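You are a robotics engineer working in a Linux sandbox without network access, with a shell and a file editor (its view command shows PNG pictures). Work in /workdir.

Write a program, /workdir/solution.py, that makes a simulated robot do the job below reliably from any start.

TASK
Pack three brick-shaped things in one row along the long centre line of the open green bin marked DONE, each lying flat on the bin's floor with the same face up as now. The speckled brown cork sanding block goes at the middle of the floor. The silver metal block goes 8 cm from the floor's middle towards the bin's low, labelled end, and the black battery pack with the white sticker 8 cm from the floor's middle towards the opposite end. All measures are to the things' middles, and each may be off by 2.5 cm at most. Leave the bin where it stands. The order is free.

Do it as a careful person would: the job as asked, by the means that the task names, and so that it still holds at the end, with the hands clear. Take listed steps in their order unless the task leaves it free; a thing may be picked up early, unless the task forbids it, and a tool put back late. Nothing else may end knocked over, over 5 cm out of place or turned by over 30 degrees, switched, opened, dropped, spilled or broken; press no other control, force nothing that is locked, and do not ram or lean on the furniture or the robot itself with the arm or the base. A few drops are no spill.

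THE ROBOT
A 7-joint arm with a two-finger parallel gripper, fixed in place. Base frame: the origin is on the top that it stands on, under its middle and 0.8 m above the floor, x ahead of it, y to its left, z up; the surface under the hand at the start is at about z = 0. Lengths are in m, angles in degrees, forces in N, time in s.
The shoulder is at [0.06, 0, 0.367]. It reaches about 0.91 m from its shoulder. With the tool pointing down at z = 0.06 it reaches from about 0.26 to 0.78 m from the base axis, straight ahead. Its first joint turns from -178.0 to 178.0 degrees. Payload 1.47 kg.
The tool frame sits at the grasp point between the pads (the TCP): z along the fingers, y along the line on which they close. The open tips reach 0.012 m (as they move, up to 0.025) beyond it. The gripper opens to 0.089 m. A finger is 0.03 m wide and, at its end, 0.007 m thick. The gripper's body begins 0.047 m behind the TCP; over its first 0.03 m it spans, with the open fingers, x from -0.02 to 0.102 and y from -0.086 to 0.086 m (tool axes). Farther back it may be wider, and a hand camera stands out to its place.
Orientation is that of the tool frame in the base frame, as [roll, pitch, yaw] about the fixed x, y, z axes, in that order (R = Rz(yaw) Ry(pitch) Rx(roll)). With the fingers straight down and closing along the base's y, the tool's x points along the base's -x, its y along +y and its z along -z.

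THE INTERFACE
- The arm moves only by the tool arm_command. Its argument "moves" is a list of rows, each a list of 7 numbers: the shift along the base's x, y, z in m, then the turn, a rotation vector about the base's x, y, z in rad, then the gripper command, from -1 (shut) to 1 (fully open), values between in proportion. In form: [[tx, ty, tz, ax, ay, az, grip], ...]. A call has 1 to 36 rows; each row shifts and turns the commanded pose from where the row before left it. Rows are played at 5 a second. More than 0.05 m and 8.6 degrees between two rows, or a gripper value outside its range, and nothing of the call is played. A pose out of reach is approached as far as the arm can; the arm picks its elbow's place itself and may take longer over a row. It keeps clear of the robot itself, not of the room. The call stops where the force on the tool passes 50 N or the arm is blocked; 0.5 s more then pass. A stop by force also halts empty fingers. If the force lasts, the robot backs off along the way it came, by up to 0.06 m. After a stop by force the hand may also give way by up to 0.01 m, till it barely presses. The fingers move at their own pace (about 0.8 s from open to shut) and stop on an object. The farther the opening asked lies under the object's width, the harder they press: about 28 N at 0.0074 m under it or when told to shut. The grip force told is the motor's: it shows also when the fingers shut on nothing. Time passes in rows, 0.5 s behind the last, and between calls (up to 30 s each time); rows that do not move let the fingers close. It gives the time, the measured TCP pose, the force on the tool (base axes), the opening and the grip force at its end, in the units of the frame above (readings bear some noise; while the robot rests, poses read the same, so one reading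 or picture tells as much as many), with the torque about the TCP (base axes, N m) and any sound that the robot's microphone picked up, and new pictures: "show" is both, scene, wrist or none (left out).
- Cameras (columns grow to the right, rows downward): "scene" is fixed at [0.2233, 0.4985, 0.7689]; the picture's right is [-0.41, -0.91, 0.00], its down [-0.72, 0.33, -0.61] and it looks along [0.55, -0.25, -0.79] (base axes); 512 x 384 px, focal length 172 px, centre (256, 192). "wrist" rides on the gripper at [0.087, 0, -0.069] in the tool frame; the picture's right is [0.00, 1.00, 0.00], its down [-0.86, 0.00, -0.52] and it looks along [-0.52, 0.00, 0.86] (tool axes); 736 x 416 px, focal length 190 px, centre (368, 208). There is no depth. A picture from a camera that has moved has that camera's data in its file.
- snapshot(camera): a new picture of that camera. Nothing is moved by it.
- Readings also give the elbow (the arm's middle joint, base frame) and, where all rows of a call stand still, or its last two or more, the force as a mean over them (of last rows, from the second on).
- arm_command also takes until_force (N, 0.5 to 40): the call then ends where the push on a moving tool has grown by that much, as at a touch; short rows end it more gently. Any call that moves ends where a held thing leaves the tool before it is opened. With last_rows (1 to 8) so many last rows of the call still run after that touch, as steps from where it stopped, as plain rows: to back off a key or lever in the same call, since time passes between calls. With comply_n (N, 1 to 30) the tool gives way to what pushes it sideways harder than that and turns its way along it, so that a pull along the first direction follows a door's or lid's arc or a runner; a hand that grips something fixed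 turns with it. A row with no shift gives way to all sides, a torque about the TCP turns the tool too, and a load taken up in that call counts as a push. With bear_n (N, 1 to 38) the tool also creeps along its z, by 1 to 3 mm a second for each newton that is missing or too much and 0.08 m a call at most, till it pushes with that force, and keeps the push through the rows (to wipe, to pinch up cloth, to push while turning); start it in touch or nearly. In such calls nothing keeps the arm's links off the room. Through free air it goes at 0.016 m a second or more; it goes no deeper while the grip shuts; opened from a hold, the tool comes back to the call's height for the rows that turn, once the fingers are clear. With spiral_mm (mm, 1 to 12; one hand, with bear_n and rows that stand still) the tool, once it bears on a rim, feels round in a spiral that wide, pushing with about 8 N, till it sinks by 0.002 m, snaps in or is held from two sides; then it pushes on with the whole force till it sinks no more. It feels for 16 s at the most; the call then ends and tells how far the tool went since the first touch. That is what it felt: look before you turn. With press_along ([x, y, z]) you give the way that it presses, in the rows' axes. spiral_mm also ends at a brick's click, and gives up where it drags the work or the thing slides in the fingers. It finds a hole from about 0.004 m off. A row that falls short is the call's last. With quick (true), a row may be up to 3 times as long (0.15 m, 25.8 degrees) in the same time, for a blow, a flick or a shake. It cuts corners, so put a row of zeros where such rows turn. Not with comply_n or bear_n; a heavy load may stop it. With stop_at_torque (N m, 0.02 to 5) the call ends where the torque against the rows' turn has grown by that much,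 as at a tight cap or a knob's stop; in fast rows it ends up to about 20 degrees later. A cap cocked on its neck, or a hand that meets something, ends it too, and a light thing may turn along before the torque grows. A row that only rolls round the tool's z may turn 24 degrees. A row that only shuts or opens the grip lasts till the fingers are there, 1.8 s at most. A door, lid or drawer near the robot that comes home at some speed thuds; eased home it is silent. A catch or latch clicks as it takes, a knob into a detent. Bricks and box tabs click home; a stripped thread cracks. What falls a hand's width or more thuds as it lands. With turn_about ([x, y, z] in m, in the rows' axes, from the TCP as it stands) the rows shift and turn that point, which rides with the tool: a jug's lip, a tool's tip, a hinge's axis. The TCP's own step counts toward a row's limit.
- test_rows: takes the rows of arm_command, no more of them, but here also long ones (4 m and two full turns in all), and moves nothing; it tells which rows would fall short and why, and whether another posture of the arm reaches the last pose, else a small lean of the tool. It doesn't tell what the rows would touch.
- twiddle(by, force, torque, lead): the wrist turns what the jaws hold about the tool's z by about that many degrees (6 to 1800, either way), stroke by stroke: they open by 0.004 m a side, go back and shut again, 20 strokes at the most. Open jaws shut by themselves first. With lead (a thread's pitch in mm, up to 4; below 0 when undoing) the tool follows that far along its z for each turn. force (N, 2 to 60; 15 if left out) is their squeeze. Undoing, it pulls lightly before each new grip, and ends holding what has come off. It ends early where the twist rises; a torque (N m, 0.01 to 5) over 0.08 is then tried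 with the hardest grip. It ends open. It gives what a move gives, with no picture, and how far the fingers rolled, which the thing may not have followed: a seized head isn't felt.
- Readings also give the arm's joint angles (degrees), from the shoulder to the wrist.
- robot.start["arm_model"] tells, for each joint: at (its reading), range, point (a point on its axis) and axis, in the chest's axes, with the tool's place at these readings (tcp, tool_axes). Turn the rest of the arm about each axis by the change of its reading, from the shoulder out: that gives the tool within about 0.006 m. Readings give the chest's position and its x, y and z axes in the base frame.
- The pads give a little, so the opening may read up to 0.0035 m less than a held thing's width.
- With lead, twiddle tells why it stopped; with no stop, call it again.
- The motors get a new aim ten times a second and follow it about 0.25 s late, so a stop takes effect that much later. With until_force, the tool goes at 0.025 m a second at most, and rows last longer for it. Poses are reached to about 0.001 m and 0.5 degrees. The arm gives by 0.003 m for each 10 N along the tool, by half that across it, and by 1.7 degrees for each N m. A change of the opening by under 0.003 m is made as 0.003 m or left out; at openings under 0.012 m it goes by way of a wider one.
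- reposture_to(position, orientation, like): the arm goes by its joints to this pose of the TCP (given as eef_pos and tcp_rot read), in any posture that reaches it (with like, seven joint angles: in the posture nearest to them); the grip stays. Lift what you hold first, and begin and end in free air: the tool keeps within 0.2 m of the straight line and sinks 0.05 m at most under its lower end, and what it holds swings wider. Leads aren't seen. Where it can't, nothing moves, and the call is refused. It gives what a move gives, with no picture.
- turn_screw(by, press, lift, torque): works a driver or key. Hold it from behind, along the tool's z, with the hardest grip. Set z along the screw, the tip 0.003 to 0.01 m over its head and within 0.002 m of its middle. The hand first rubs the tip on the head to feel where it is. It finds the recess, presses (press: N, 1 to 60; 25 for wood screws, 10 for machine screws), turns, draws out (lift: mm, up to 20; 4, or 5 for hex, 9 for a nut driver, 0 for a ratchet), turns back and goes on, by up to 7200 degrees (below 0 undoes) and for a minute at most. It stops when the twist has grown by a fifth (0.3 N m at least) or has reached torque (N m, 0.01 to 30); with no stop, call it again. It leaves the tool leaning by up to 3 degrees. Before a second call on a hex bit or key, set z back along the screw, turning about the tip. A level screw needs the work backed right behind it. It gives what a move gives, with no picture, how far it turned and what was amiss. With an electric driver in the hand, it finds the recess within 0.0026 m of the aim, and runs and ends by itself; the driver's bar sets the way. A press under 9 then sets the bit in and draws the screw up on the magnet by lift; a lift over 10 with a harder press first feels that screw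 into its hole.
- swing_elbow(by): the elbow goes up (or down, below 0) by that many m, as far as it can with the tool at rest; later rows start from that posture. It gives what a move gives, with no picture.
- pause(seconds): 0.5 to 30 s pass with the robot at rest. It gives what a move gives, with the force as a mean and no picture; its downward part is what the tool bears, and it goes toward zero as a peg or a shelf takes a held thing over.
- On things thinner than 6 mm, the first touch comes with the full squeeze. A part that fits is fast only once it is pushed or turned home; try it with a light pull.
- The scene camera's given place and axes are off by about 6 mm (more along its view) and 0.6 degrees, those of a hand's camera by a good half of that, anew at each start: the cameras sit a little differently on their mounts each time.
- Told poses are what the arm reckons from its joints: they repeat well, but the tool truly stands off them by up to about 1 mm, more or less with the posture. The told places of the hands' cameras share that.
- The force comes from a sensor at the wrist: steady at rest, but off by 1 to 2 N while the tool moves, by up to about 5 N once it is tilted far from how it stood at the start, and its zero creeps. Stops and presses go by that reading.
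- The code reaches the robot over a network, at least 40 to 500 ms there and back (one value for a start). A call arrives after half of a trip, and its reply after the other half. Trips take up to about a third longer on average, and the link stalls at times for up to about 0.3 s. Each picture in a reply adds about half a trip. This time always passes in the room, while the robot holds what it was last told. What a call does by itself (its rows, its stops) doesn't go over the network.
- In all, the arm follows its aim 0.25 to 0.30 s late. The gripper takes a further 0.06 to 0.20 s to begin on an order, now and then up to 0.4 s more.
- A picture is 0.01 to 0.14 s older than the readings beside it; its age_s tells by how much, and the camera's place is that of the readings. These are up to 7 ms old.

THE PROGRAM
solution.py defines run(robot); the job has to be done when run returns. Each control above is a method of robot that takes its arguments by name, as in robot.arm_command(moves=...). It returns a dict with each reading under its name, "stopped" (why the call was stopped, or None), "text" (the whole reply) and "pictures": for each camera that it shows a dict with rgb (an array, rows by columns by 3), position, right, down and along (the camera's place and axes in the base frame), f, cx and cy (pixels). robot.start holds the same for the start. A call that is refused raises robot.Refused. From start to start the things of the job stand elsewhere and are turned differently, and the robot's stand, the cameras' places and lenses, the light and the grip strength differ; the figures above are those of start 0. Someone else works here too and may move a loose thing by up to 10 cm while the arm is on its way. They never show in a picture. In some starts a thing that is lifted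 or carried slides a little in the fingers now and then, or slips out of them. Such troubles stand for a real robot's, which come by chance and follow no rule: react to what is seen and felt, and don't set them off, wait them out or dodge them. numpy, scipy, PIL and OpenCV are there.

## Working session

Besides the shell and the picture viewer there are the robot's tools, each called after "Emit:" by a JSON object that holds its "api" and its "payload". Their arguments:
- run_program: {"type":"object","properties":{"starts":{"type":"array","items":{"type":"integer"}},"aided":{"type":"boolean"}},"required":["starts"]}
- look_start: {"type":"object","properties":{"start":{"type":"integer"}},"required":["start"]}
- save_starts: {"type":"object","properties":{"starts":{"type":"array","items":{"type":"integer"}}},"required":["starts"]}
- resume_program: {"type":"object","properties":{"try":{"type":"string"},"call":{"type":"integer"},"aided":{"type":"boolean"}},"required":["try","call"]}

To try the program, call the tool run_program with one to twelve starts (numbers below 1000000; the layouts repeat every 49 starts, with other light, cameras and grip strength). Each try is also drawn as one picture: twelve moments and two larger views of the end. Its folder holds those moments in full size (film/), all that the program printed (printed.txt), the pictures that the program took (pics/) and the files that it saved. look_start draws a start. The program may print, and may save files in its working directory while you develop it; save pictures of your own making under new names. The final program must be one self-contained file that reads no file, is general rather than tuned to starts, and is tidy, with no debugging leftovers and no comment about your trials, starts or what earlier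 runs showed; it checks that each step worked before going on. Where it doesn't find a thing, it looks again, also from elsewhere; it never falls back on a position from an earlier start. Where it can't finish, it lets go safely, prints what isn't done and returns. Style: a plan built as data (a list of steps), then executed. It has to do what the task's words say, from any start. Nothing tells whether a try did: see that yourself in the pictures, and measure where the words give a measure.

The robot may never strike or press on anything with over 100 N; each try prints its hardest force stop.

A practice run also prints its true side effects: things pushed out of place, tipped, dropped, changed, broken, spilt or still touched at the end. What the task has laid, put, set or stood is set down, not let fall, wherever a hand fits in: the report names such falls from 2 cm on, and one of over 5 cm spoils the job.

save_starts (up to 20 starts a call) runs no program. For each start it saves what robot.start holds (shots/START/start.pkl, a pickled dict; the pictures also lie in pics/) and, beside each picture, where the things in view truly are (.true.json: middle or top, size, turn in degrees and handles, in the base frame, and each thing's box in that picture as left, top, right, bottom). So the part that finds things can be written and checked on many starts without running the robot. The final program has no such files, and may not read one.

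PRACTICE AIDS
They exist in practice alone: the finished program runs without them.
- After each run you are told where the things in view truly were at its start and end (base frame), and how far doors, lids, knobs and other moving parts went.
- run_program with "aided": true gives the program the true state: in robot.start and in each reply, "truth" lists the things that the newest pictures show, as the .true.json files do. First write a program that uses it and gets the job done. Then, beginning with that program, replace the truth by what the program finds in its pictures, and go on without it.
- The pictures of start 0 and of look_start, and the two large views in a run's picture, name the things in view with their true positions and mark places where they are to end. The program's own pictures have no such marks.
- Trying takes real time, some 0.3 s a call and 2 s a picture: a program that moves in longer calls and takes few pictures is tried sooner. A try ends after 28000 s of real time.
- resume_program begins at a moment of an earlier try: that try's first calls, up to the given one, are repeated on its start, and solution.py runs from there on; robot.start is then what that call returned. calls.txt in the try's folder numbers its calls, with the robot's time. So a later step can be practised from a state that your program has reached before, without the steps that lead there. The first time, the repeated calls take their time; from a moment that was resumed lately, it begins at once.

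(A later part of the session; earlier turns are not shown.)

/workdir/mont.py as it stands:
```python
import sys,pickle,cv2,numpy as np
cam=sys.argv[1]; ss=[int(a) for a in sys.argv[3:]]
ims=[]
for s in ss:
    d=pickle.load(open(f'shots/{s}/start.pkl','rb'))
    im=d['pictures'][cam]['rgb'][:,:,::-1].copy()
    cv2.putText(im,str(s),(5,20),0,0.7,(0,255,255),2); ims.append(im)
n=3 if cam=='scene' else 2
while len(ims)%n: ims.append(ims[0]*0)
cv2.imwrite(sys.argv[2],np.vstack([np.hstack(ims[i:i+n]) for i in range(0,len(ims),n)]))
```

```bash
cd /workdir; cat > summ.py <<'E'
import pickle,json,glob,sys
import numpy as np
for s in sorted(int(p.split('/')[1]) for p in glob.glob('shots/*')):
    if s>52: continue
    d=pickle.load(open(f'shots/{s}/start.pkl','rb'))
    T={}
    for c in('scene','wrist'):
        for th in json.load(open(f'shots/{s}/pics/000_{c}.true.json'))['things']: T[th['name']]=th
    o='%2d '%s
    for n in('sanding block','hinge block','battery pack','parts bin'):
        if n not in T: o+=' | %-4s  --'%n[:4]+' '*22;continue
        c=T[n]['centre'];az=np.degrees(np.arctan2(c[1],c[0]-.06))
        o+=' | %s %5.2f %5.2f R%.2f rel%4d'%(n[:3],c[0],c[1],np.hypot(c[0]-.06,c[1]),(T[n]['yaw']-az+90)%180-90)
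    print(o)
E
python3 summ.py
```

```text
 0  | san  0.65  0.05 R0.59 rel  85 | hin  0.86  0.24 R0.83 rel -16 | bat  0.17  0.39 R0.40 rel -17 | par  0.31  0.10 R0.27 rel -45
 1  | san  0.10 -0.58 R0.58 rel  86 | hin  0.27 -0.59 R0.63 rel -19 | bat  0.17  0.18 R0.21 rel -42 | par  0.27 -0.25 R0.33 rel -31
 2  | san  0.68  0.06 R0.62 rel  84 | hin  0.65  0.24 R0.64 rel -22 | bat  0.10  0.28 R0.28 rel  75 | par  0.41  0.27 R0.44 rel  33
 3  | san  0.33  0.08 R0.28 rel  73 | hin  0.22 -0.16 R0.23 rel  44 | bat  0.56 -0.28 R0.57 rel -19 | par  0.52 -0.02 R0.46 rel -82
 4  | san  0.26 -0.12 R0.23 rel  76 | hin  0.10 -0.26 R0.26 rel  37 | bat  0.25 -0.59 R0.62 rel  75 | part  --                      
 5  | san  0.79  0.09 R0.73 rel  82 | hin  0.67  0.24 R0.66 rel -21 | bat  0.01  0.27 R0.28 rel  24 | par  0.39  0.07 R0.34 rel -83
 6  | san  0.83 -0.00 R0.78 rel -89 | hin  0.80  0.21 R0.77 rel -15 | bat  0.23  0.30 R0.34 rel  39 | par  0.42  0.20 R0.41 rel -48
 7  | san  0.26 -0.00 R0.20 rel  46 | hin  0.03 -0.20 R0.21 rel  53 | bat  0.57 -0.54 R0.74 rel  82 | par  0.25 -0.34 R0.39 rel -32
 8  | san  0.77  0.10 R0.72 rel  82 | hin  0.59  0.19 R0.57 rel -19 | bat  0.08  0.34 R0.34 rel  47 | par  0.37  0.26 R0.40 rel -27
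 9  | san  0.55 -0.51 R0.71 rel -88 | hin  0.60 -0.39 R0.66 rel  -8 | bat  0.29  0.16 R0.28 rel  56 | par  0.37 -0.21 R0.37 rel -83
10  | san  0.83 -0.07 R0.78 rel -84 | hin  0.86  0.03 R0.80 rel  -2 | bat  0.39  0.24 R0.41 rel  83 | par  0.28  0.01 R0.22 rel   1
11  | san  0.07 -0.18 R0.18 rel  42 | hin  0.35 -0.12 R0.31 rel  67 | bat  0.55  0.13 R0.50 rel -20 | par  0.35  0.26 R0.39 rel -29
12  | san  0.10 -0.21 R0.22 rel  -9 | hin  0.14 -0.34 R0.34 rel  76 | bat  0.77 -0.19 R0.73 rel -22 | par  0.41 -0.12 R0.37 rel -67
13  | san  0.61 -0.31 R0.64 rel  74 | hin  0.57 -0.17 R0.54 rel -26 | bat  0.29  0.06 R0.24 rel -41 | par  0.33 -0.33 R0.43 rel  10
14  | san  0.04 -0.73 R0.73 rel -88 | hin  0.15 -0.62 R0.63 rel  -8 | bat  0.25  0.04 R0.20 rel  26 | par  0.15 -0.35 R0.37 rel  17
15  | san  0.13 -0.80 R0.80 rel  84 | hin  0.39 -0.78 R0.85 rel -22 | bat  0.17 -0.08 R0.14 rel  44 | par  0.22 -0.40 R0.43 rel  74
16  | san  0.16 -0.17 R0.20 rel  59 | hin  0.28 -0.24 R0.33 rel -43 | bat  0.35  0.47 R0.55 rel  -8 | par  0.11  0.33 R0.34 rel  79
17  | san  0.60 -0.44 R0.70 rel  83 | hin  0.75 -0.30 R0.75 rel -21 | bat  0.28  0.04 R0.22 rel -30 | par  0.32 -0.19 R0.32 rel  89
18  | san  0.08 -0.23 R0.23 rel  85 | hin  0.30 -0.28 R0.37 rel -41 | bat  0.28  0.57 R0.62 rel  79 | par  0.24  0.35 R0.40 rel -18
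19  | san  0.46 -0.46 R0.61 rel -86 | hin  0.56 -0.40 R0.64 rel  -6 | bat  0.22  0.20 R0.26 rel  66 | par  0.26 -0.20 R0.28 rel -56
20  | san  0.89  0.12 R0.84 rel  81 | hin  0.67  0.20 R0.64 rel -18 | bat  0.30  0.24 R0.34 rel  35 | par  0.38 -0.02 R0.32 rel  24
21  | san  0.26 -0.03 R0.21 rel -80 | hin  0.01 -0.19 R0.20 rel -74 | bat  0.69 -0.14 R0.65 rel   5 | part  --                      
22  | san  0.55  0.12 R0.51 rel  75 | hin  0.80  0.30 R0.80 rel -22 | bat  0.07  0.29 R0.29 rel -80 | par  0.29  0.08 R0.25 rel   2
23  | san  0.10 -0.73 R0.73 rel  87 | hin  0.31 -0.64 R0.69 rel -21 | bat  0.33  0.08 R0.28 rel  63 | par  0.21 -0.38 R0.41 rel -56
24  | san  0.44 -0.37 R0.54 rel  89 | hin  0.58 -0.19 R0.56 rel -25 | bat  0.30  0.12 R0.27 rel -33 | par  0.41 -0.14 R0.37 rel -27
25  | san  0.02  0.30 R0.31 rel  36 | hin  0.30  0.20 R0.32 rel   5 | bat  0.57  0.37 R0.63 rel -65 | par  0.24  0.42 R0.46 rel -63
26  | san  0.28  0.07 R0.23 rel -61 | hin  0.38 -0.12 R0.34 rel  65 | bat  0.64  0.36 R0.68 rel  88 | part  --                      
27  | san  0.24  0.04 R0.18 rel  78 | hin  0.08 -0.18 R0.18 rel  83 | bat  0.70 -0.13 R0.65 rel  58 | par  0.44 -0.24 R0.44 rel -45
28  | san  0.73  0.36 R0.76 rel -73 | hin  0.58  0.52 R0.74 rel   0 | bat  0.22  0.36 R0.40 rel -45 | par  0.37  0.14 R0.34 rel -58
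29  | san  0.13 -0.58 R0.58 rel  82 | hin  0.26 -0.63 R0.66 rel -17 | bat  0.26  0.05 R0.21 rel -16 | par  0.28 -0.32 R0.39 rel -41
30  | san  0.76  0.01 R0.70 rel  89 | hin  0.66  0.18 R0.63 rel -17 | bat  0.06  0.33 R0.33 rel  43 | par  0.28  0.24 R0.33 rel -64
31  | san  0.82  0.19 R0.78 rel  75 | hin  0.72  0.21 R0.70 rel -17 | bat  0.43  0.37 R0.52 rel  63 | par  0.32  0.06 R0.26 rel  51
32  | san  0.10 -0.70 R0.70 rel  87 | hin  0.30 -0.51 R0.56 rel -25 | bat  0.32  0.03 R0.26 rel -25 | par  0.03 -0.33 R0.33 rel -85
33  | san -0.06  0.20 R0.23 rel -30 | hing  --                       | bat  0.28 -0.15 R0.27 rel  60 | par  0.40  0.09 R0.35 rel  39
34  | san  0.27 -0.09 R0.23 rel  68 | hin  0.11 -0.26 R0.26 rel  34 | bat  0.59 -0.63 R0.83 rel  63 | par  0.39 -0.29 R0.44 rel  11
35  | san  0.62  0.13 R0.57 rel  76 | hin  0.65  0.36 R0.69 rel -31 | bat -0.01  0.25 R0.26 rel -75 | par  0.32  0.20 R0.32 rel -60
36  | san  0.06 -0.20 R0.21 rel -45 | hin  0.05 -0.33 R0.33 rel  46 | bat  0.48 -0.70 R0.82 rel   6 | par  0.31 -0.39 R0.46 rel  68
37  | san  0.55 -0.02 R0.49 rel -87 | hin  0.66  0.23 R0.65 rel -21 | bat  0.01  0.31 R0.31 rel -19 | par  0.34  0.20 R0.35 rel -62
38  | san  0.09 -0.63 R0.63 rel  87 | hin  0.15 -0.82 R0.82 rel  -6 | bat  0.21 -0.10 R0.19 rel -80 | par  0.19 -0.39 R0.41 rel  67
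39  | san  0.08 -0.73 R0.73 rel  88 | hin  0.35 -0.66 R0.72 rel -23 | bat  0.22  0.09 R0.18 rel  44 | par  0.07 -0.31 R0.31 rel  17
40  | san  0.22 -0.69 R0.70 rel  76 | hin  0.33 -0.56 R0.62 rel -26 | bat  0.32 -0.17 R0.31 rel -11 | par  0.10 -0.30 R0.30 rel -18
41  | san  0.59  0.05 R0.53 rel  84 | hin  0.78  0.19 R0.74 rel -14 | bat  0.36  0.37 R0.48 rel -59 | par  0.32  0.21 R0.34 rel  47
42  | san  0.58 -0.20 R0.56 rel -68 | hin  0.61 -0.09 R0.56 rel   8 | bat  0.29  0.14 R0.27 rel -51 | par  0.30 -0.13 R0.27 rel -61
43  | san  0.06 -0.18 R0.18 rel -88 | hin  0.20 -0.15 R0.21 rel -42 | bat  0.20  0.48 R0.50 rel  12 | par  0.04  0.39 R0.39 rel  86
44  | san  0.75 -0.44 R0.82 rel  77 | hin  0.83 -0.29 R0.82 rel -24 | bat  0.27 -0.04 R0.22 rel  62 | par  0.49 -0.19 R0.47 rel -35
45  | san  0.51 -0.35 R0.57 rel  82 | hin  0.52 -0.09 R0.47 rel -33 | bat  0.27  0.06 R0.22 rel  -9 | par  0.35 -0.20 R0.35 rel   3
46  | san  0.10 -0.56 R0.57 rel  86 | hin  0.32 -0.59 R0.64 rel -23 | bat  0.17  0.19 R0.22 rel -57 | par  0.23 -0.24 R0.29 rel -21
47  | san  0.22 -0.12 R0.20 rel -52 | hin  0.12 -0.15 R0.16 rel  68 | bat  0.59 -0.25 R0.59 rel -45 | par  0.58 -0.03 R0.52 rel  54
48  | san  0.03 -0.68 R0.68 rel -87 | hin  0.13 -0.65 R0.66 rel  -5 | bat  0.16 -0.13 R0.17 rel  39 | par  0.10 -0.39 R0.39 rel  21
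49  | san  0.65  0.05 R0.59 rel  85 | hin  0.86  0.24 R0.83 rel -16 | bat  0.17  0.39 R0.40 rel -17 | par  0.31  0.10 R0.27 rel -45
50  | san  0.10 -0.58 R0.58 rel  86 | hin  0.27 -0.59 R0.63 rel -19 | bat  0.17  0.18 R0.21 rel -42 | par  0.27 -0.25 R0.33 rel -31
51  | san  0.68  0.06 R0.62 rel  84 | hin  0.65  0.24 R0.64 rel -22 | bat  0.10  0.28 R0.28 rel  75 | par  0.41  0.27 R0.44 rel  33
52  | san  0.33  0.08 R0.28 rel  73 | hin  0.22 -0.16 R0.23 rel  44 | bat  0.56 -0.28 R0.57 rel -19 | par  0.52 -0.02 R0.46 rel -82
```

```bash
cd /workdir; cat > common.py <<'E'
import pickle,json,numpy as np,cv2
def load(s): return pickle.load(open(f'shots/{s}/start.pkl','rb'))
def truth(s):
    T={}
    for c in('scene','wrist'):
        for th in json.load(open(f'shots/{s}/pics/000_{c}.true.json'))['things']: T[th['name']]=th
    return T
def proj(c,P):
    d=np.asarray(P,float)-np.asarray(c['position'])
    z=d@np.asarray(c['along'])
    return np.stack([c['cx']+c['f']*(d@np.asarray(c['right']))/z,c['cy']+c['f']*(d@np.asarray(c['down']))/z],-1),z
def ortho(c,z,x0,x1,y0,y1,res):
    xs=np.arange(x1,x0,-res);ys=np.arange(y1,y0,-res)
    X,Y=np.meshgrid(xs,ys,indexing='ij')
    uv,d=proj(c,np.stack([X,Y,X*0+z],-1)); uv[d<=0]=-10
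    return cv2.remap(c['rgb'],uv[...,0].astype('f4')-.5,uv[...,1].astype('f4')-.5,cv2.INTER_LINEAR)
E
cat > t.py <<'E'
from common import *
ims=[]
for s in [0,1,2,5,7,8,9,10,12,14,16,19]:
    c=load(s)['pictures']['scene']
    im=ortho(c,0.1,-.35,.35,-.35,.35,0.002)[:,:,::-1].copy()
    for v in np.arange(-.3,.31,.1):
        p=int(round((.35-v)/.002));cv2.line(im,(p,0),(p,350),(0,0,255) if abs(v)<.01 else (0,160,160),1);cv2.line(im,(0,p),(350,p),(0,0,255) if abs(v)<.01 else (0,160,160),1)
    cv2.putText(im,str(s),(5,20),0,0.7,(0,255,255),2);ims.append(im[:350,:350])
cv2.imwrite('v/a.png',np.vstack([np.hstack(ims[i:i+4]) for i in range(0,12,4)]))
E
python3 t.py; python3 mont.py scene v/b.png 15 47 48 43 33 27
```

```text
(no output)
```

View /workdir/v/a.png

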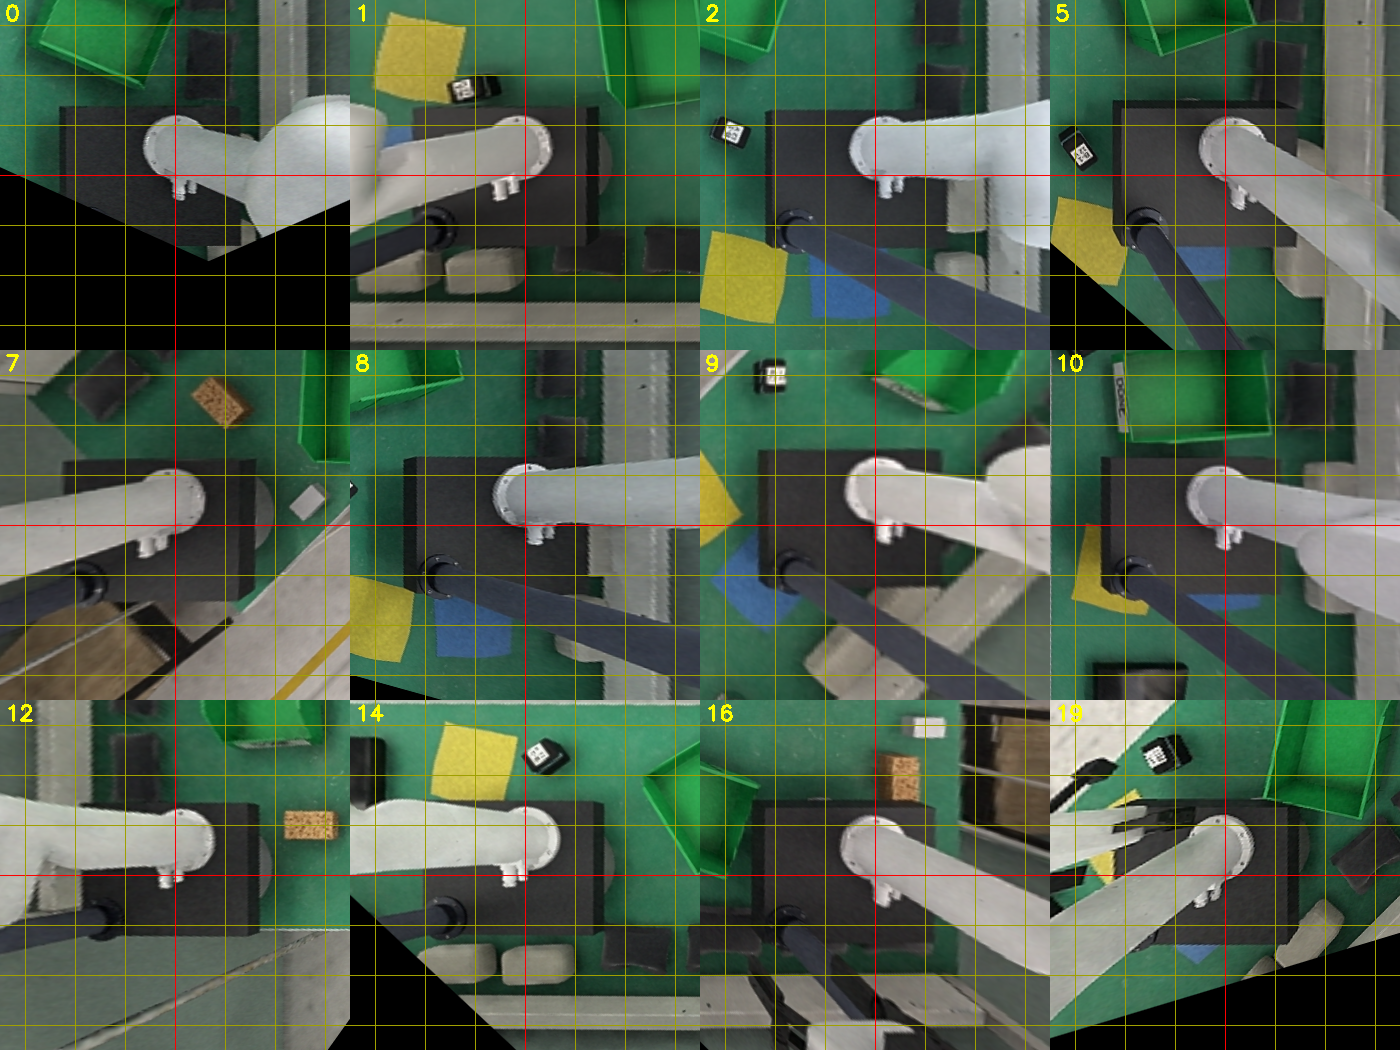

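View /workdir/v/b.png

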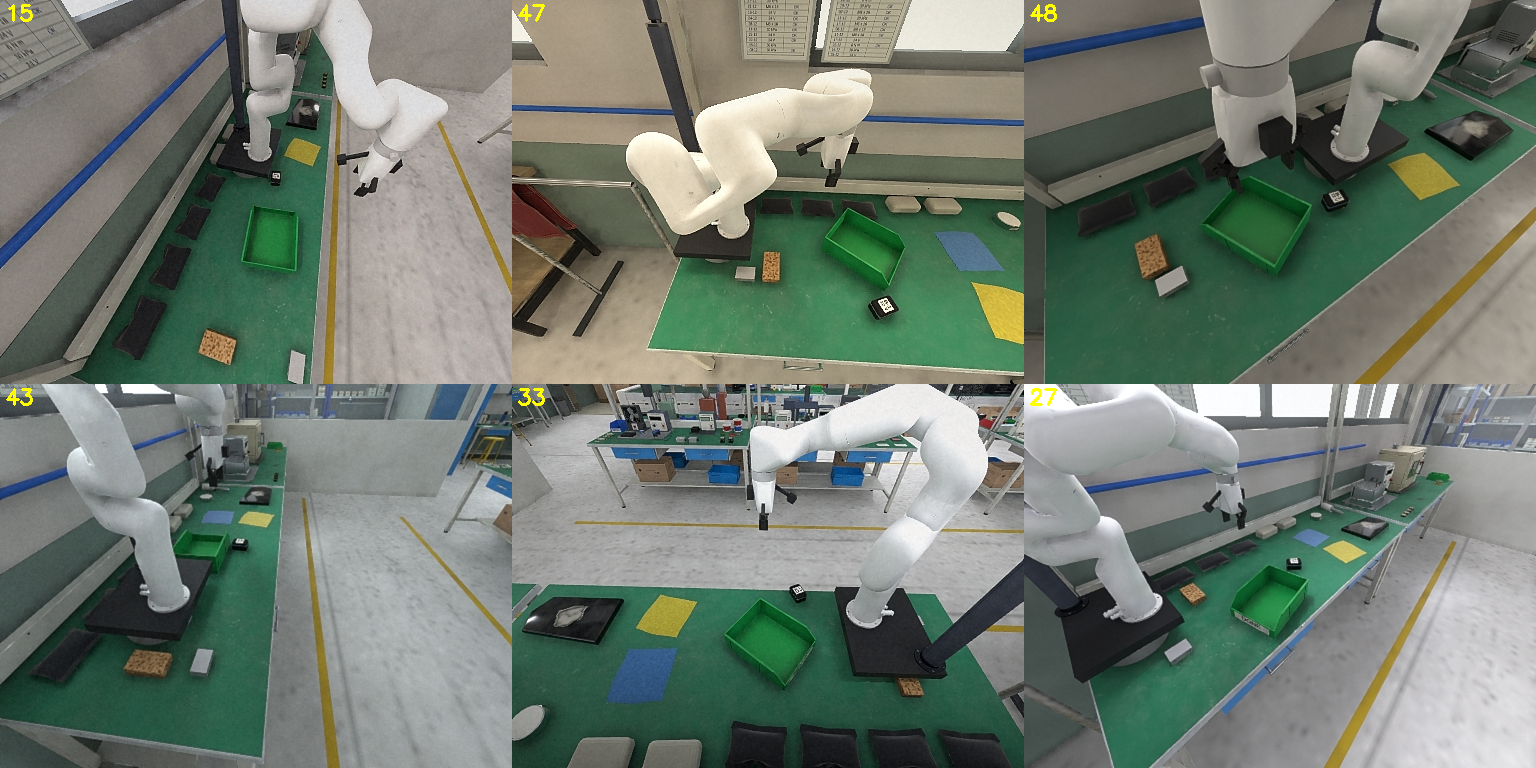

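```bash
cd /workdir; cat > solution.py <<'E'
import numpy as np, pickle
from scipy.spatial.transform import Rotation as Ro
def show(t,r):
    print('##',t); print(r['text']); print({k:v for k,v in r.items() if k not in('text','pictures')}.keys())
def run(robot):
    print([a for a in dir(robot) if not a.startswith('_')])
    r=robot.test_rows(moves=[[0.4,0.3,-0.3,0,0,0,1]]); show('test far',r); print(r)
    r=robot.test_rows(moves=[[-0.25,0.1,-0.3,0,0,0,1]]); show('test near',r)
    r=robot.test_rows(moves=[[0.02,0.1,-0.1,0,0,0,1]]); show('test ok',r)
    log=[]
    def rp(p,o,like=None):
        try:
            r=robot.reposture_to(position=p,orientation=o,**({'like':like} if like else {}))
            print('rp',p,o,'->',r['time_s'],r['eef_pos'],r['tcp_rot'],r['joint angles'],r['elbow'],r['stopped'])
            return r
        except robot.Refused as e: print('refused',p,o,e)
    r=rp([0.42,0.1,0.35],[180,0,180],[15,-10,0,70,0,80,15]); show('rp',r)
    r=robot.snapshot(camera='wrist'); show('snap',r)
    r=robot.arm_command(moves=[[-0.02,0,-0.03,0,0,0,1]]*5,show='both'); show('mv',r)
    rp([0.33,0.1,0.2],[180,0,90]); robot.snapshot(camera='wrist')
    rp([0.33,0.1,0.2],[180,0,0]); robot.snapshot(camera='wrist')
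    rp([0.3,-0.05,0.16],[180,0,-90]); robot.snapshot(camera='wrist')
    rp([0.3,-0.05,0.16],[180,0,90]); robot.snapshot(camera='wrist');robot.snapshot(camera='scene')
    rp([0.65,0.05,0.12],[180,0,180]); robot.snapshot(camera='wrist')
    rp([0.74,0.2,0.12],[180,-20,195]); robot.snapshot(camera='wrist')
    rp([0.17,0.385,0.15],[180,0,236]); robot.snapshot(camera='wrist')
    r=robot.arm_command(moves=[[0,0,0,0,0,0,-1]],show='both'); show('shut',r)
E
```

```text
(no output)
```

Emit:
{"api": "run_program", "payload": {"starts": [0], "aided": true}}

```text
start 0: the program ran to its end; ended at 26 s after 22 calls; force stops 0; side effects: none; picture: runs/004_start0/film.png
truly, at the start (base frame, m): sanding block middle [0.648, 0.049, 0.015], turned 90.0 degrees; riveted parts bin top [0.312, 0.105, 0.004], turned -23.0 degrees; hinge block middle [0.86, 0.239, 0.011], turned 0.0 degrees; battery pack middle [0.172, 0.385, 0.023], turned 56.0 degrees; air cell middle [0.42, -0.148, 0.017]; air cell middle [0.62, -0.148, 0.017]; air cell middle [0.221, -0.148, 0.017]; parts bin middle [0.312, 0.105, 0.045], turned -23.0 degrees
truly, at the end (base frame, m): sanding block middle [0.648, 0.049, 0.015], turned 90.0 degrees; riveted parts bin top [0.312, 0.105, 0.004], turned -23.0 degrees; hinge block middle [0.86, 0.239, 0.011], turned 0.0 degrees; battery pack middle [0.172, 0.385, 0.023], turned 56.0 degrees; parts bin middle [0.312, 0.105, 0.045], turned -23.0 degrees
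truly, parts that move: upholstery bench first drawer slides from 0 (shut) to 331 (open) mm: 11 at the start, 11 to 11 on the way, 11 at the end
 -0.02, 0.01]
gripper_width: 0.0889
finger_force: 0.0
joint angles: [-60.6, -104.6, 71.0, 156.9, 78.4, 110.7, 142.9]
elbow: [-0.0378, 0.275, 0.3099]
joints allow a turn about the tool's z of: [30.0, -10.0]
chest position: [0.0, -0.0001, 0.3671]
chest axes: [[1.0, 0.0, 0.0], [0.0, 1.0, 0.0], [0.0, 0.0, 1.0]]
dict_keys(['stopped', 'time_s', 'eef_pos', 'tcp_rot', 'force', 'torque', 'gripper_width', 'finger_force', 'joint angles', 'elbow', "joints allow a turn about the tool's z of", 'chest position', 'chest axes', 'truth'])
rp [0.33, 0.1, 0.2] [180, 0, 90] -> 9.4 [0.3297, 0.1, 0.2] [179.9, 0.0, 90.0] [63.2, -32.6, -47.1, 161.6, -32.7, 46.8, -45.3] [0.0369, -0.131, 0.6329] None
rp [0.33, 0.1, 0.2] [180, 0, 0] -> 11.8 [0.3301, 0.1001, 0.1998] [-179.9, 0.1, -0.2] [9.7, -24.0, 11.6, 163.0, 7.4, 40.9, 14.9] [-0.0132, -0.0019, 0.6559] None
rp [0.3, -0.05, 0.16] [180, 0, -90] -> 13.9 [0.2995, -0.0502, 0.1595] [179.9, 0.3, -90.3] [-32.6, -27.8, 26.9, 172.6, 22.2, 34.7, 63.3] [-0.0072, 0.0709, 0.6478] None
rp [0.3, -0.05, 0.16] [180, 0, 90] -> 17.5 [0.3, -0.0502, 0.1593] [180.0, 0.0, 90.2] [45.9, -56.0, -71.3, 167.8, -64.3, 60.7, -57.5] [-0.0669, -0.2021, 0.545] None
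rp [0.65, 0.05, 0.12] [180, 0, 180] -> 20.8 [0.4513, -0.0429, 0.1624] [176.9, -7.0, 126.3] [85.8, -52.3, -94.3, 137.5, -56.6, 57.9, -95.2] [0.0952, -0.238, 0.543] the arm was blocked (forearm on something outside); the commanded pose is now the measured one
refused [0.74, 0.2, 0.12] [180, -20, 195] it found no way there; nothing moved
rp [0.17, 0.385, 0.15] [180, 0, 236] -> 24.0 [0.1688, 0.3853, 0.1498] [-179.7, -0.2, -124.0] [116.8, 8.6, -41.5, 142.8, 10.5, 31.4, -169.4] [0.054, 0.0901, 0.651] None
## shut
time_s: 26.0
eef_pos: [0.17, 0.3847, 0.1498]
tcp_rot: [179.8, 0.1, -124.0]
force: [-0.1, -0.1, -0.1]
mean force: [-0.11, -0.02, -0.1]
torque: [0.02, -0.02, 0.01]
gripper_width: 0.0
finger_force: 22.9
joint angles: [116.5, 8.3, -41.4, 143.3, 11.0, 30.7, -170.1]
elbow: [0.0551, 0.0882, 0.6509]
joints allow a turn about the tool's z of: [190.0, -10.0]
chest position: [0.0, -0.0001, 0.3671]
chest axes: [[1.0, 0.0, 0.0], [0.0, 1.0, 0.0], [0.0, 0.0, 1.0]]
hardest press of base, trunk or arm so far: 31 N
stops so far: 1
dict_keys(['stopped', 'time_s', 'eef_pos', 'tcp_rot', 'force', 'mean force', 'torque', 'gripper_width', 'finger_force', 'joint angles', 'elbow', "joints allow a turn about the tool's z of", 'chest position', 'chest axes', 'hardest press of base, trunk or arm so far', 'stops so far', 'truth'])
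```

```bash
cd /workdir; ls runs/004_start0 runs/004_start0/*/; head -c 5000 runs/004_start0/printed.txt; cat runs/004_start0/calls.txt
```

```text
runs/004_start0:
calls.txt
film
film.png
pics
printed.txt
solution.py

runs/004_start0/film/:
00_0s.png
01_4s.png
02_4s.png
03_9s.png
04_18s.png
05_18s.png
06_18s.png
07_18s.png
08_24s.png
09_26s.png
10_26s.png
11_26s.png

runs/004_start0/pics/:
000_scene.json
000_scene.png
000_wrist.json
000_wrist.png
005_wrist.json
005_wrist.png
006_scene.json
006_scene.png
006_wrist.json
006_wrist.png
009_wrist.json
009_wrist.png
011_wrist.json
011_wrist.png
013_wrist.json
013_wrist.png
016_wrist.json
016_wrist.png
017_scene.json
017_scene.png
019_wrist.json
019_wrist.png
021_wrist.json
021_wrist.png
024_wrist.json
024_wrist.png
025_scene.json
025_scene.png
025_wrist.json
025_wrist.png
['Refused', 'start']
## test far
would fall short: row 1 (row 1: joint 7 at its end (1 is at the shoulder); short by 0.123 m and 0.0 degrees; no clear posture reaches the last pose from here)
dict_keys(['stopped', 'would fall short', 'truth'])
{'stopped': None, 'text': 'would fall short: row 1 (row 1: joint 7 at its end (1 is at the shoulder); short by 0.123 m and 0.0 degrees; no clear posture reaches the last pose from here)', 'would fall short': 'row 1 (row 1: joint 7 at its end (1 is at the shoulder); short by 0.123 m and 0.0 degrees; no clear posture reaches the last pose from here)', 'truth': [{'name': 'sanding block', 'centre': [0.648, 0.049, 0.015], 'size': [0.11, 0.062, 0.03], 'yaw': 90.0, 'tilt': 0, 'foot_top_z': [0.0, 0.03]}, {'name': 'riveted parts bin', 'top': [0.312, 0.105, 0.004], 'size': [0.184, 0.244], 'yaw': -23.0}, {'name': 'hinge block', 'centre': [0.86, 0.239, 0.011], 'size': [0.07, 0.045, 0.022], 'yaw': 0.0, 'tilt': 0, 'foot_top_z': [0.0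, 0.022]}, {'name': 'battery pack', 'centre': [0.172, 0.385, 0.023], 'size': [0.05, 0.075, 0.045], 'yaw': 56.0, 'tilt': 0, 'foot_top_z': [0.0, 0.045]}, {'name': 'air cell', 'centre': [0.42, -0.148, 0.017], 'corners': [[0.345, -0.087, 0.015], [0.344, -0.204, 0.014], [0.491, -0.211, 0.014], [0.502, -0.095, 0.015]], 'top_z': 0.038}, {'name': 'air cell', 'centre': [0.62, -0.148, 0.017], 'corners': [[0.696, -0.088, 0.015], [0.539, -0.095, 0.015], [0.55, -0.21, 0.014], [0.696, -0.204, 0.014]], 'top_z': 0.038}, {'name': 'air cell', 'centre': [0.221, -0.148, 0.017], 'corners': [[0.147, -0.085, 0.015], [0.143, -0.202, 0.014], [0.289, -0.213, 0.014], [0.303, -0.097, 0.015]], 'top_z': 0.038}, {'name': 'parts bin', 'centre': [0.312, 0.105, 0.045], 'size': [0.2, 0.26, 0.09], 'yaw': -23.0, 'tilt': 0, 'foot_top_z': [0.0, 0.09]}], 'pictures': {}}
## test near
would fall short: row 1 (row 1: the arm would meet the robot's body; short by 0.101 m and 0.0 degrees; no clear posture reaches the last pose from here; it does with the tool turned by [0.0, 30.0, 0.0] degrees about the base axes)
dict_keys(['stopped', 'would fall short', 'truth'])
## test ok
every row is in reach
dict_keys(['stopped', 'every row is in reach', 'truth'])
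rp [0.42, 0.1, 0.35] [180, 0, 180] -> 2.1 [0.4197, 0.1004, 0.3501] [-179.9, 0.2, -179.9] [-89.4, -87.6, 53.7, 125.4, 65.0, 117.0, 138.2] [0.0991, 0.2921, 0.41] None
## rp
time_s: 2.1
eef_pos: [0.4197, 0.1004, 0.3501]
tcp_rot: [-179.9, 0.2, -179.9]
force: [-0.3, 0.4, 0.1]
torque: [-0.06, -0.05, 0.0]
gripper_width: 0.0889
finger_force: 0.1
joint angles: [-89.4, -87.6, 53.7, 125.4, 65.0, 117.0, 138.2]
elbow: [0.0991, 0.2921, 0.41]
chest position: [0.0, -0.0001, 0.3671]
chest axes: [[1.0, 0.0001, 0.0], [-0.0001, 1.0, 0.0], [0.0, 0.0, 1.0]]
dict_keys(['stopped', 'time_s', 'eef_pos', 'tcp_rot', 'force', 'torque', 'gripper_width', 'finger_force', 'joint angles', 'elbow', 'chest position', 'chest axes', 'truth'])
## snap
taken
dict_keys(['stopped', 'taken', 'truth'])
## mv
time_s: 4.2
eef_pos: [0.3199, 0.0999, 0.1994]
tcp_rot: [-180.0, 0.2, 180.0]
force: [-0.1, -0.3, -0.1]
torque: [0.02, -0.02, 0.01]
gripper_width: 0.0889
finger_force: 0.0
joint angles: [-60.6, -104.6, 71.0, 156.9, 78.4, 110.7, 142.9]
elbow: [-0.0378, 0.275, 0.3099]
joints allow a turn about the tool's z of: [30.0, -10.0]
chest position: [0.0, -0.0001, 0.3671]
chest axes: [[1.0, 0.0, 0.0], [0.0, 1.0, 0.0], [0.0, 0.0, 1.0]]
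dict_keys(['stopped', 'time_s', 'eef_pos', 'tcp_rot', 'force', 'torque', 'gripper_width', 'finger_force', 'joint angles', 'elbow', "joints allow a turn about the tool's z of", 'chest position', 'chest axes', 'truth'])
rp [0.33, 0.1, 0.2] [180, 0, 90] -> 9.4 [0.3297, 0.1, 0.2] [179.9, 0.0, 90.0] [63.2, -32.6, -47.1, 161.6, -32.7, 46.8, -45.3] [0.0369, -0.131, 0.6329] None
rp [0.33, 0.1, 0.2] [180, 0, 0] -> 11.8 [0.3301, 0.1001, 0.1998] [-179.9, 0.1, -0.2] [9.7, -24.0, 11.6, 163.0, 7.4, 40.9, 14.9] [-0.0132, -0.0019, 0.6559] None
rp [0.3, -0.05, 0.16] [180, 0, -90] -> 13.9 [0.2995, -0.0502, 0.1595] [179.9, 0.3, -90.3] [-32.6, -27.8, 26.9, 172.6, 22.2, 34.7, 63.3] [-0.0072, 0.0709, 0.6478] None
rp [0.3, -0.05, 0.16] [180, 0, 90] -> 17.5 [0.3, -0.0502, 0.1593] [180.0, 0.0, 90.2] [45.9, -56.0, -71.3, 167.8, -64.3, 60.7, -57.5] [-0.0669, -0.2021, 0.545] None
rp [0.65, 0.05, 0.12] [180, 0, 180] -> 20.8 [0.4513, -0.0429, 0.1624] [176.9, -7.0, 126.3] [85.8, -52.3, -94.3, 137.5, -56.6, 57.9, -95.2] [0.0952, -0.238, 0.543] the arm was blocked (forearm on something outside); the commanded pose is now the measured one
refused [0.74, 0.2, 0.12] [180, -20, 195] it found no way there; nothing moved
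rp [0.17, 0.385, 0.15] [180, 0, 236] -> 24.0 [0.1688, 0.3853, 0.1498] [-179.7, -0.2, -124.0] [116.8, 8.6, -41.5, 142.8, 10.5, 31.4, -169.4] [0.054, 0.0901, 0.651] None
## shut
time_s: 26.0
eef_pos: [0.17, 0.3847, 0.1498]
tcp_rot: [179.8, 0.1, -124.0]
force: [-0.1, -0.1, -0.1]
mean force: [-0.11, -0.02, -0.1]
torque: [0.02, -0.02, 0.01]
gripper_width: 0.0
finger_force: 22.9
joint angles: [116.51 0.1 s test_rows
2 0.3 s test_rows
3 0.5 s test_rows
4 2.1 s reposture_to
5 2.4 s snapshot
6 4.2 s arm_command
7 9.4 s reposture_to
8 9.6 s snapshot
9 11.8 s reposture_to
10 12.0 s snapshot
11 13.9 s reposture_to
12 14.1 s snapshot
13 17.5 s reposture_to
14 17.7 s snapshot
15 18.0 s snapshot
16 20.8 s reposture_to
17 21.0 s snapshot
18 21.5 s snapshot
19 24.0 s reposture_to
20 24.2 s snapshot
21 26.0 s arm_command
```

View /workdir/runs/004_start0/film.png

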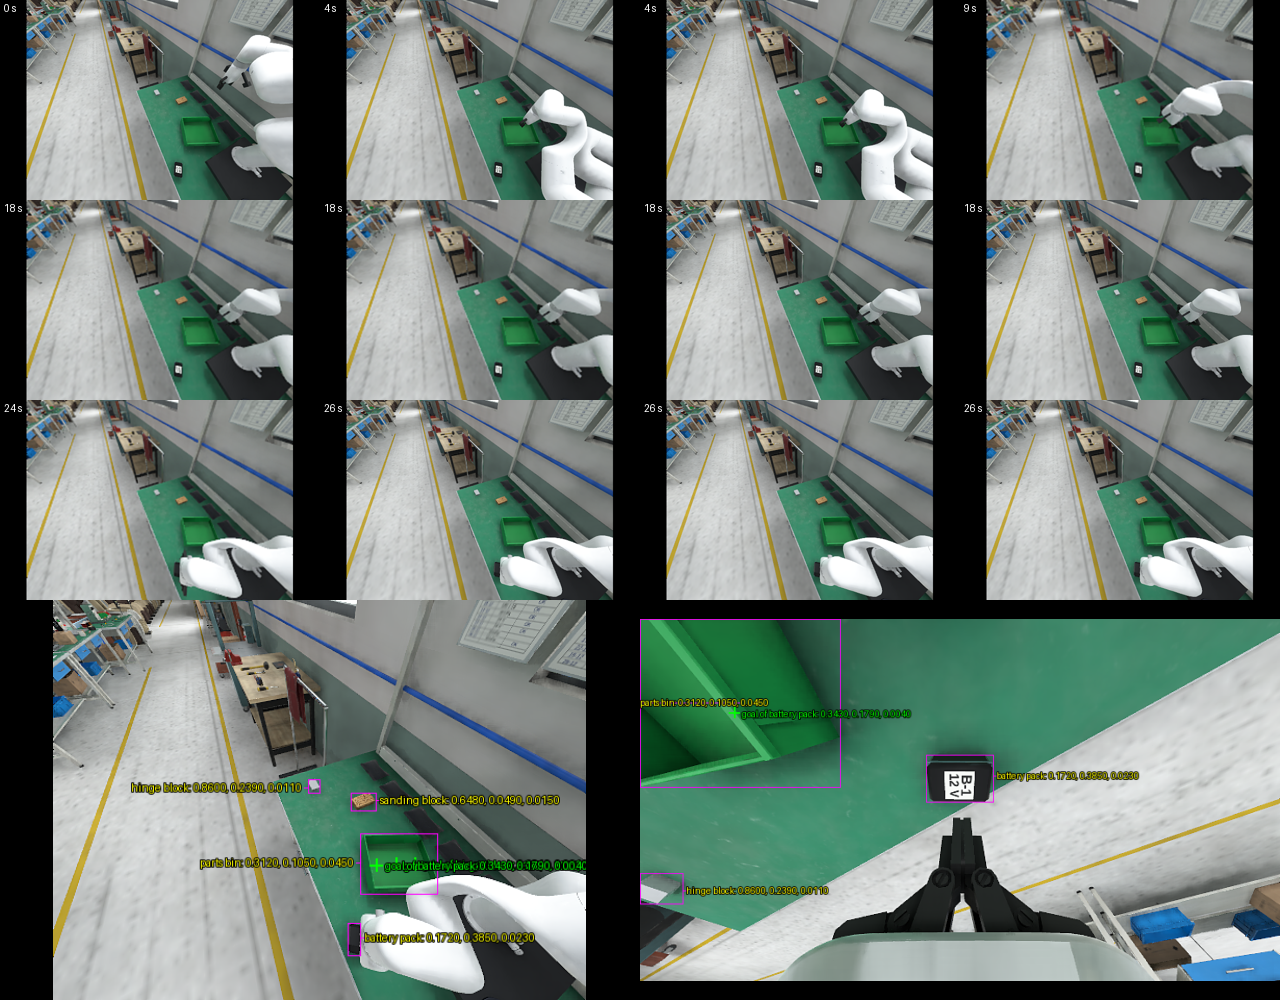

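```bash
cd /workdir; cat > m2.py <<'E'
import sys,cv2,numpy as np
n=int(sys.argv[2]); ims=[cv2.imread(f) for f in sys.argv[3:]]
H=max(i.shape[0] for i in ims);W=max(i.shape[1] for i in ims)
out=[]
for f,i in zip(sys.argv[3:],ims):
    c=np.zeros((H,W,3),'u1');c[:i.shape[0],:i.shape[1]]=i;cv2.putText(c,f.split('/')[-1][:-4],(5,20),0,0.6,(0,255,255),2);out.append(c)
while len(out)%n: out.append(out[0]*0)
cv2.imwrite(sys.argv[1],np.vstack([np.hstack(out[i:i+n]) for i in range(0,len(out),n)]))
E
P=runs/004_start0/pics; python3 m2.py v/a.png 2 $P/005_wrist.png $P/009_wrist.png $P/011_wrist.png $P/013_wrist.png $P/016_wrist.png $P/024_wrist.png; cat $P/024_wrist.json
```

```text
{"position": [0.1213, 0.3119, 0.2185], "right": [-0.8293, 0.5588, 0.002], "down": [0.4793, 0.7096, 0.5164], "along": [0.2872, 0.4293, -0.8563], "f": 189.8, "cx": 368.0, "cy": 208.0, "age_s": 0.033}
```

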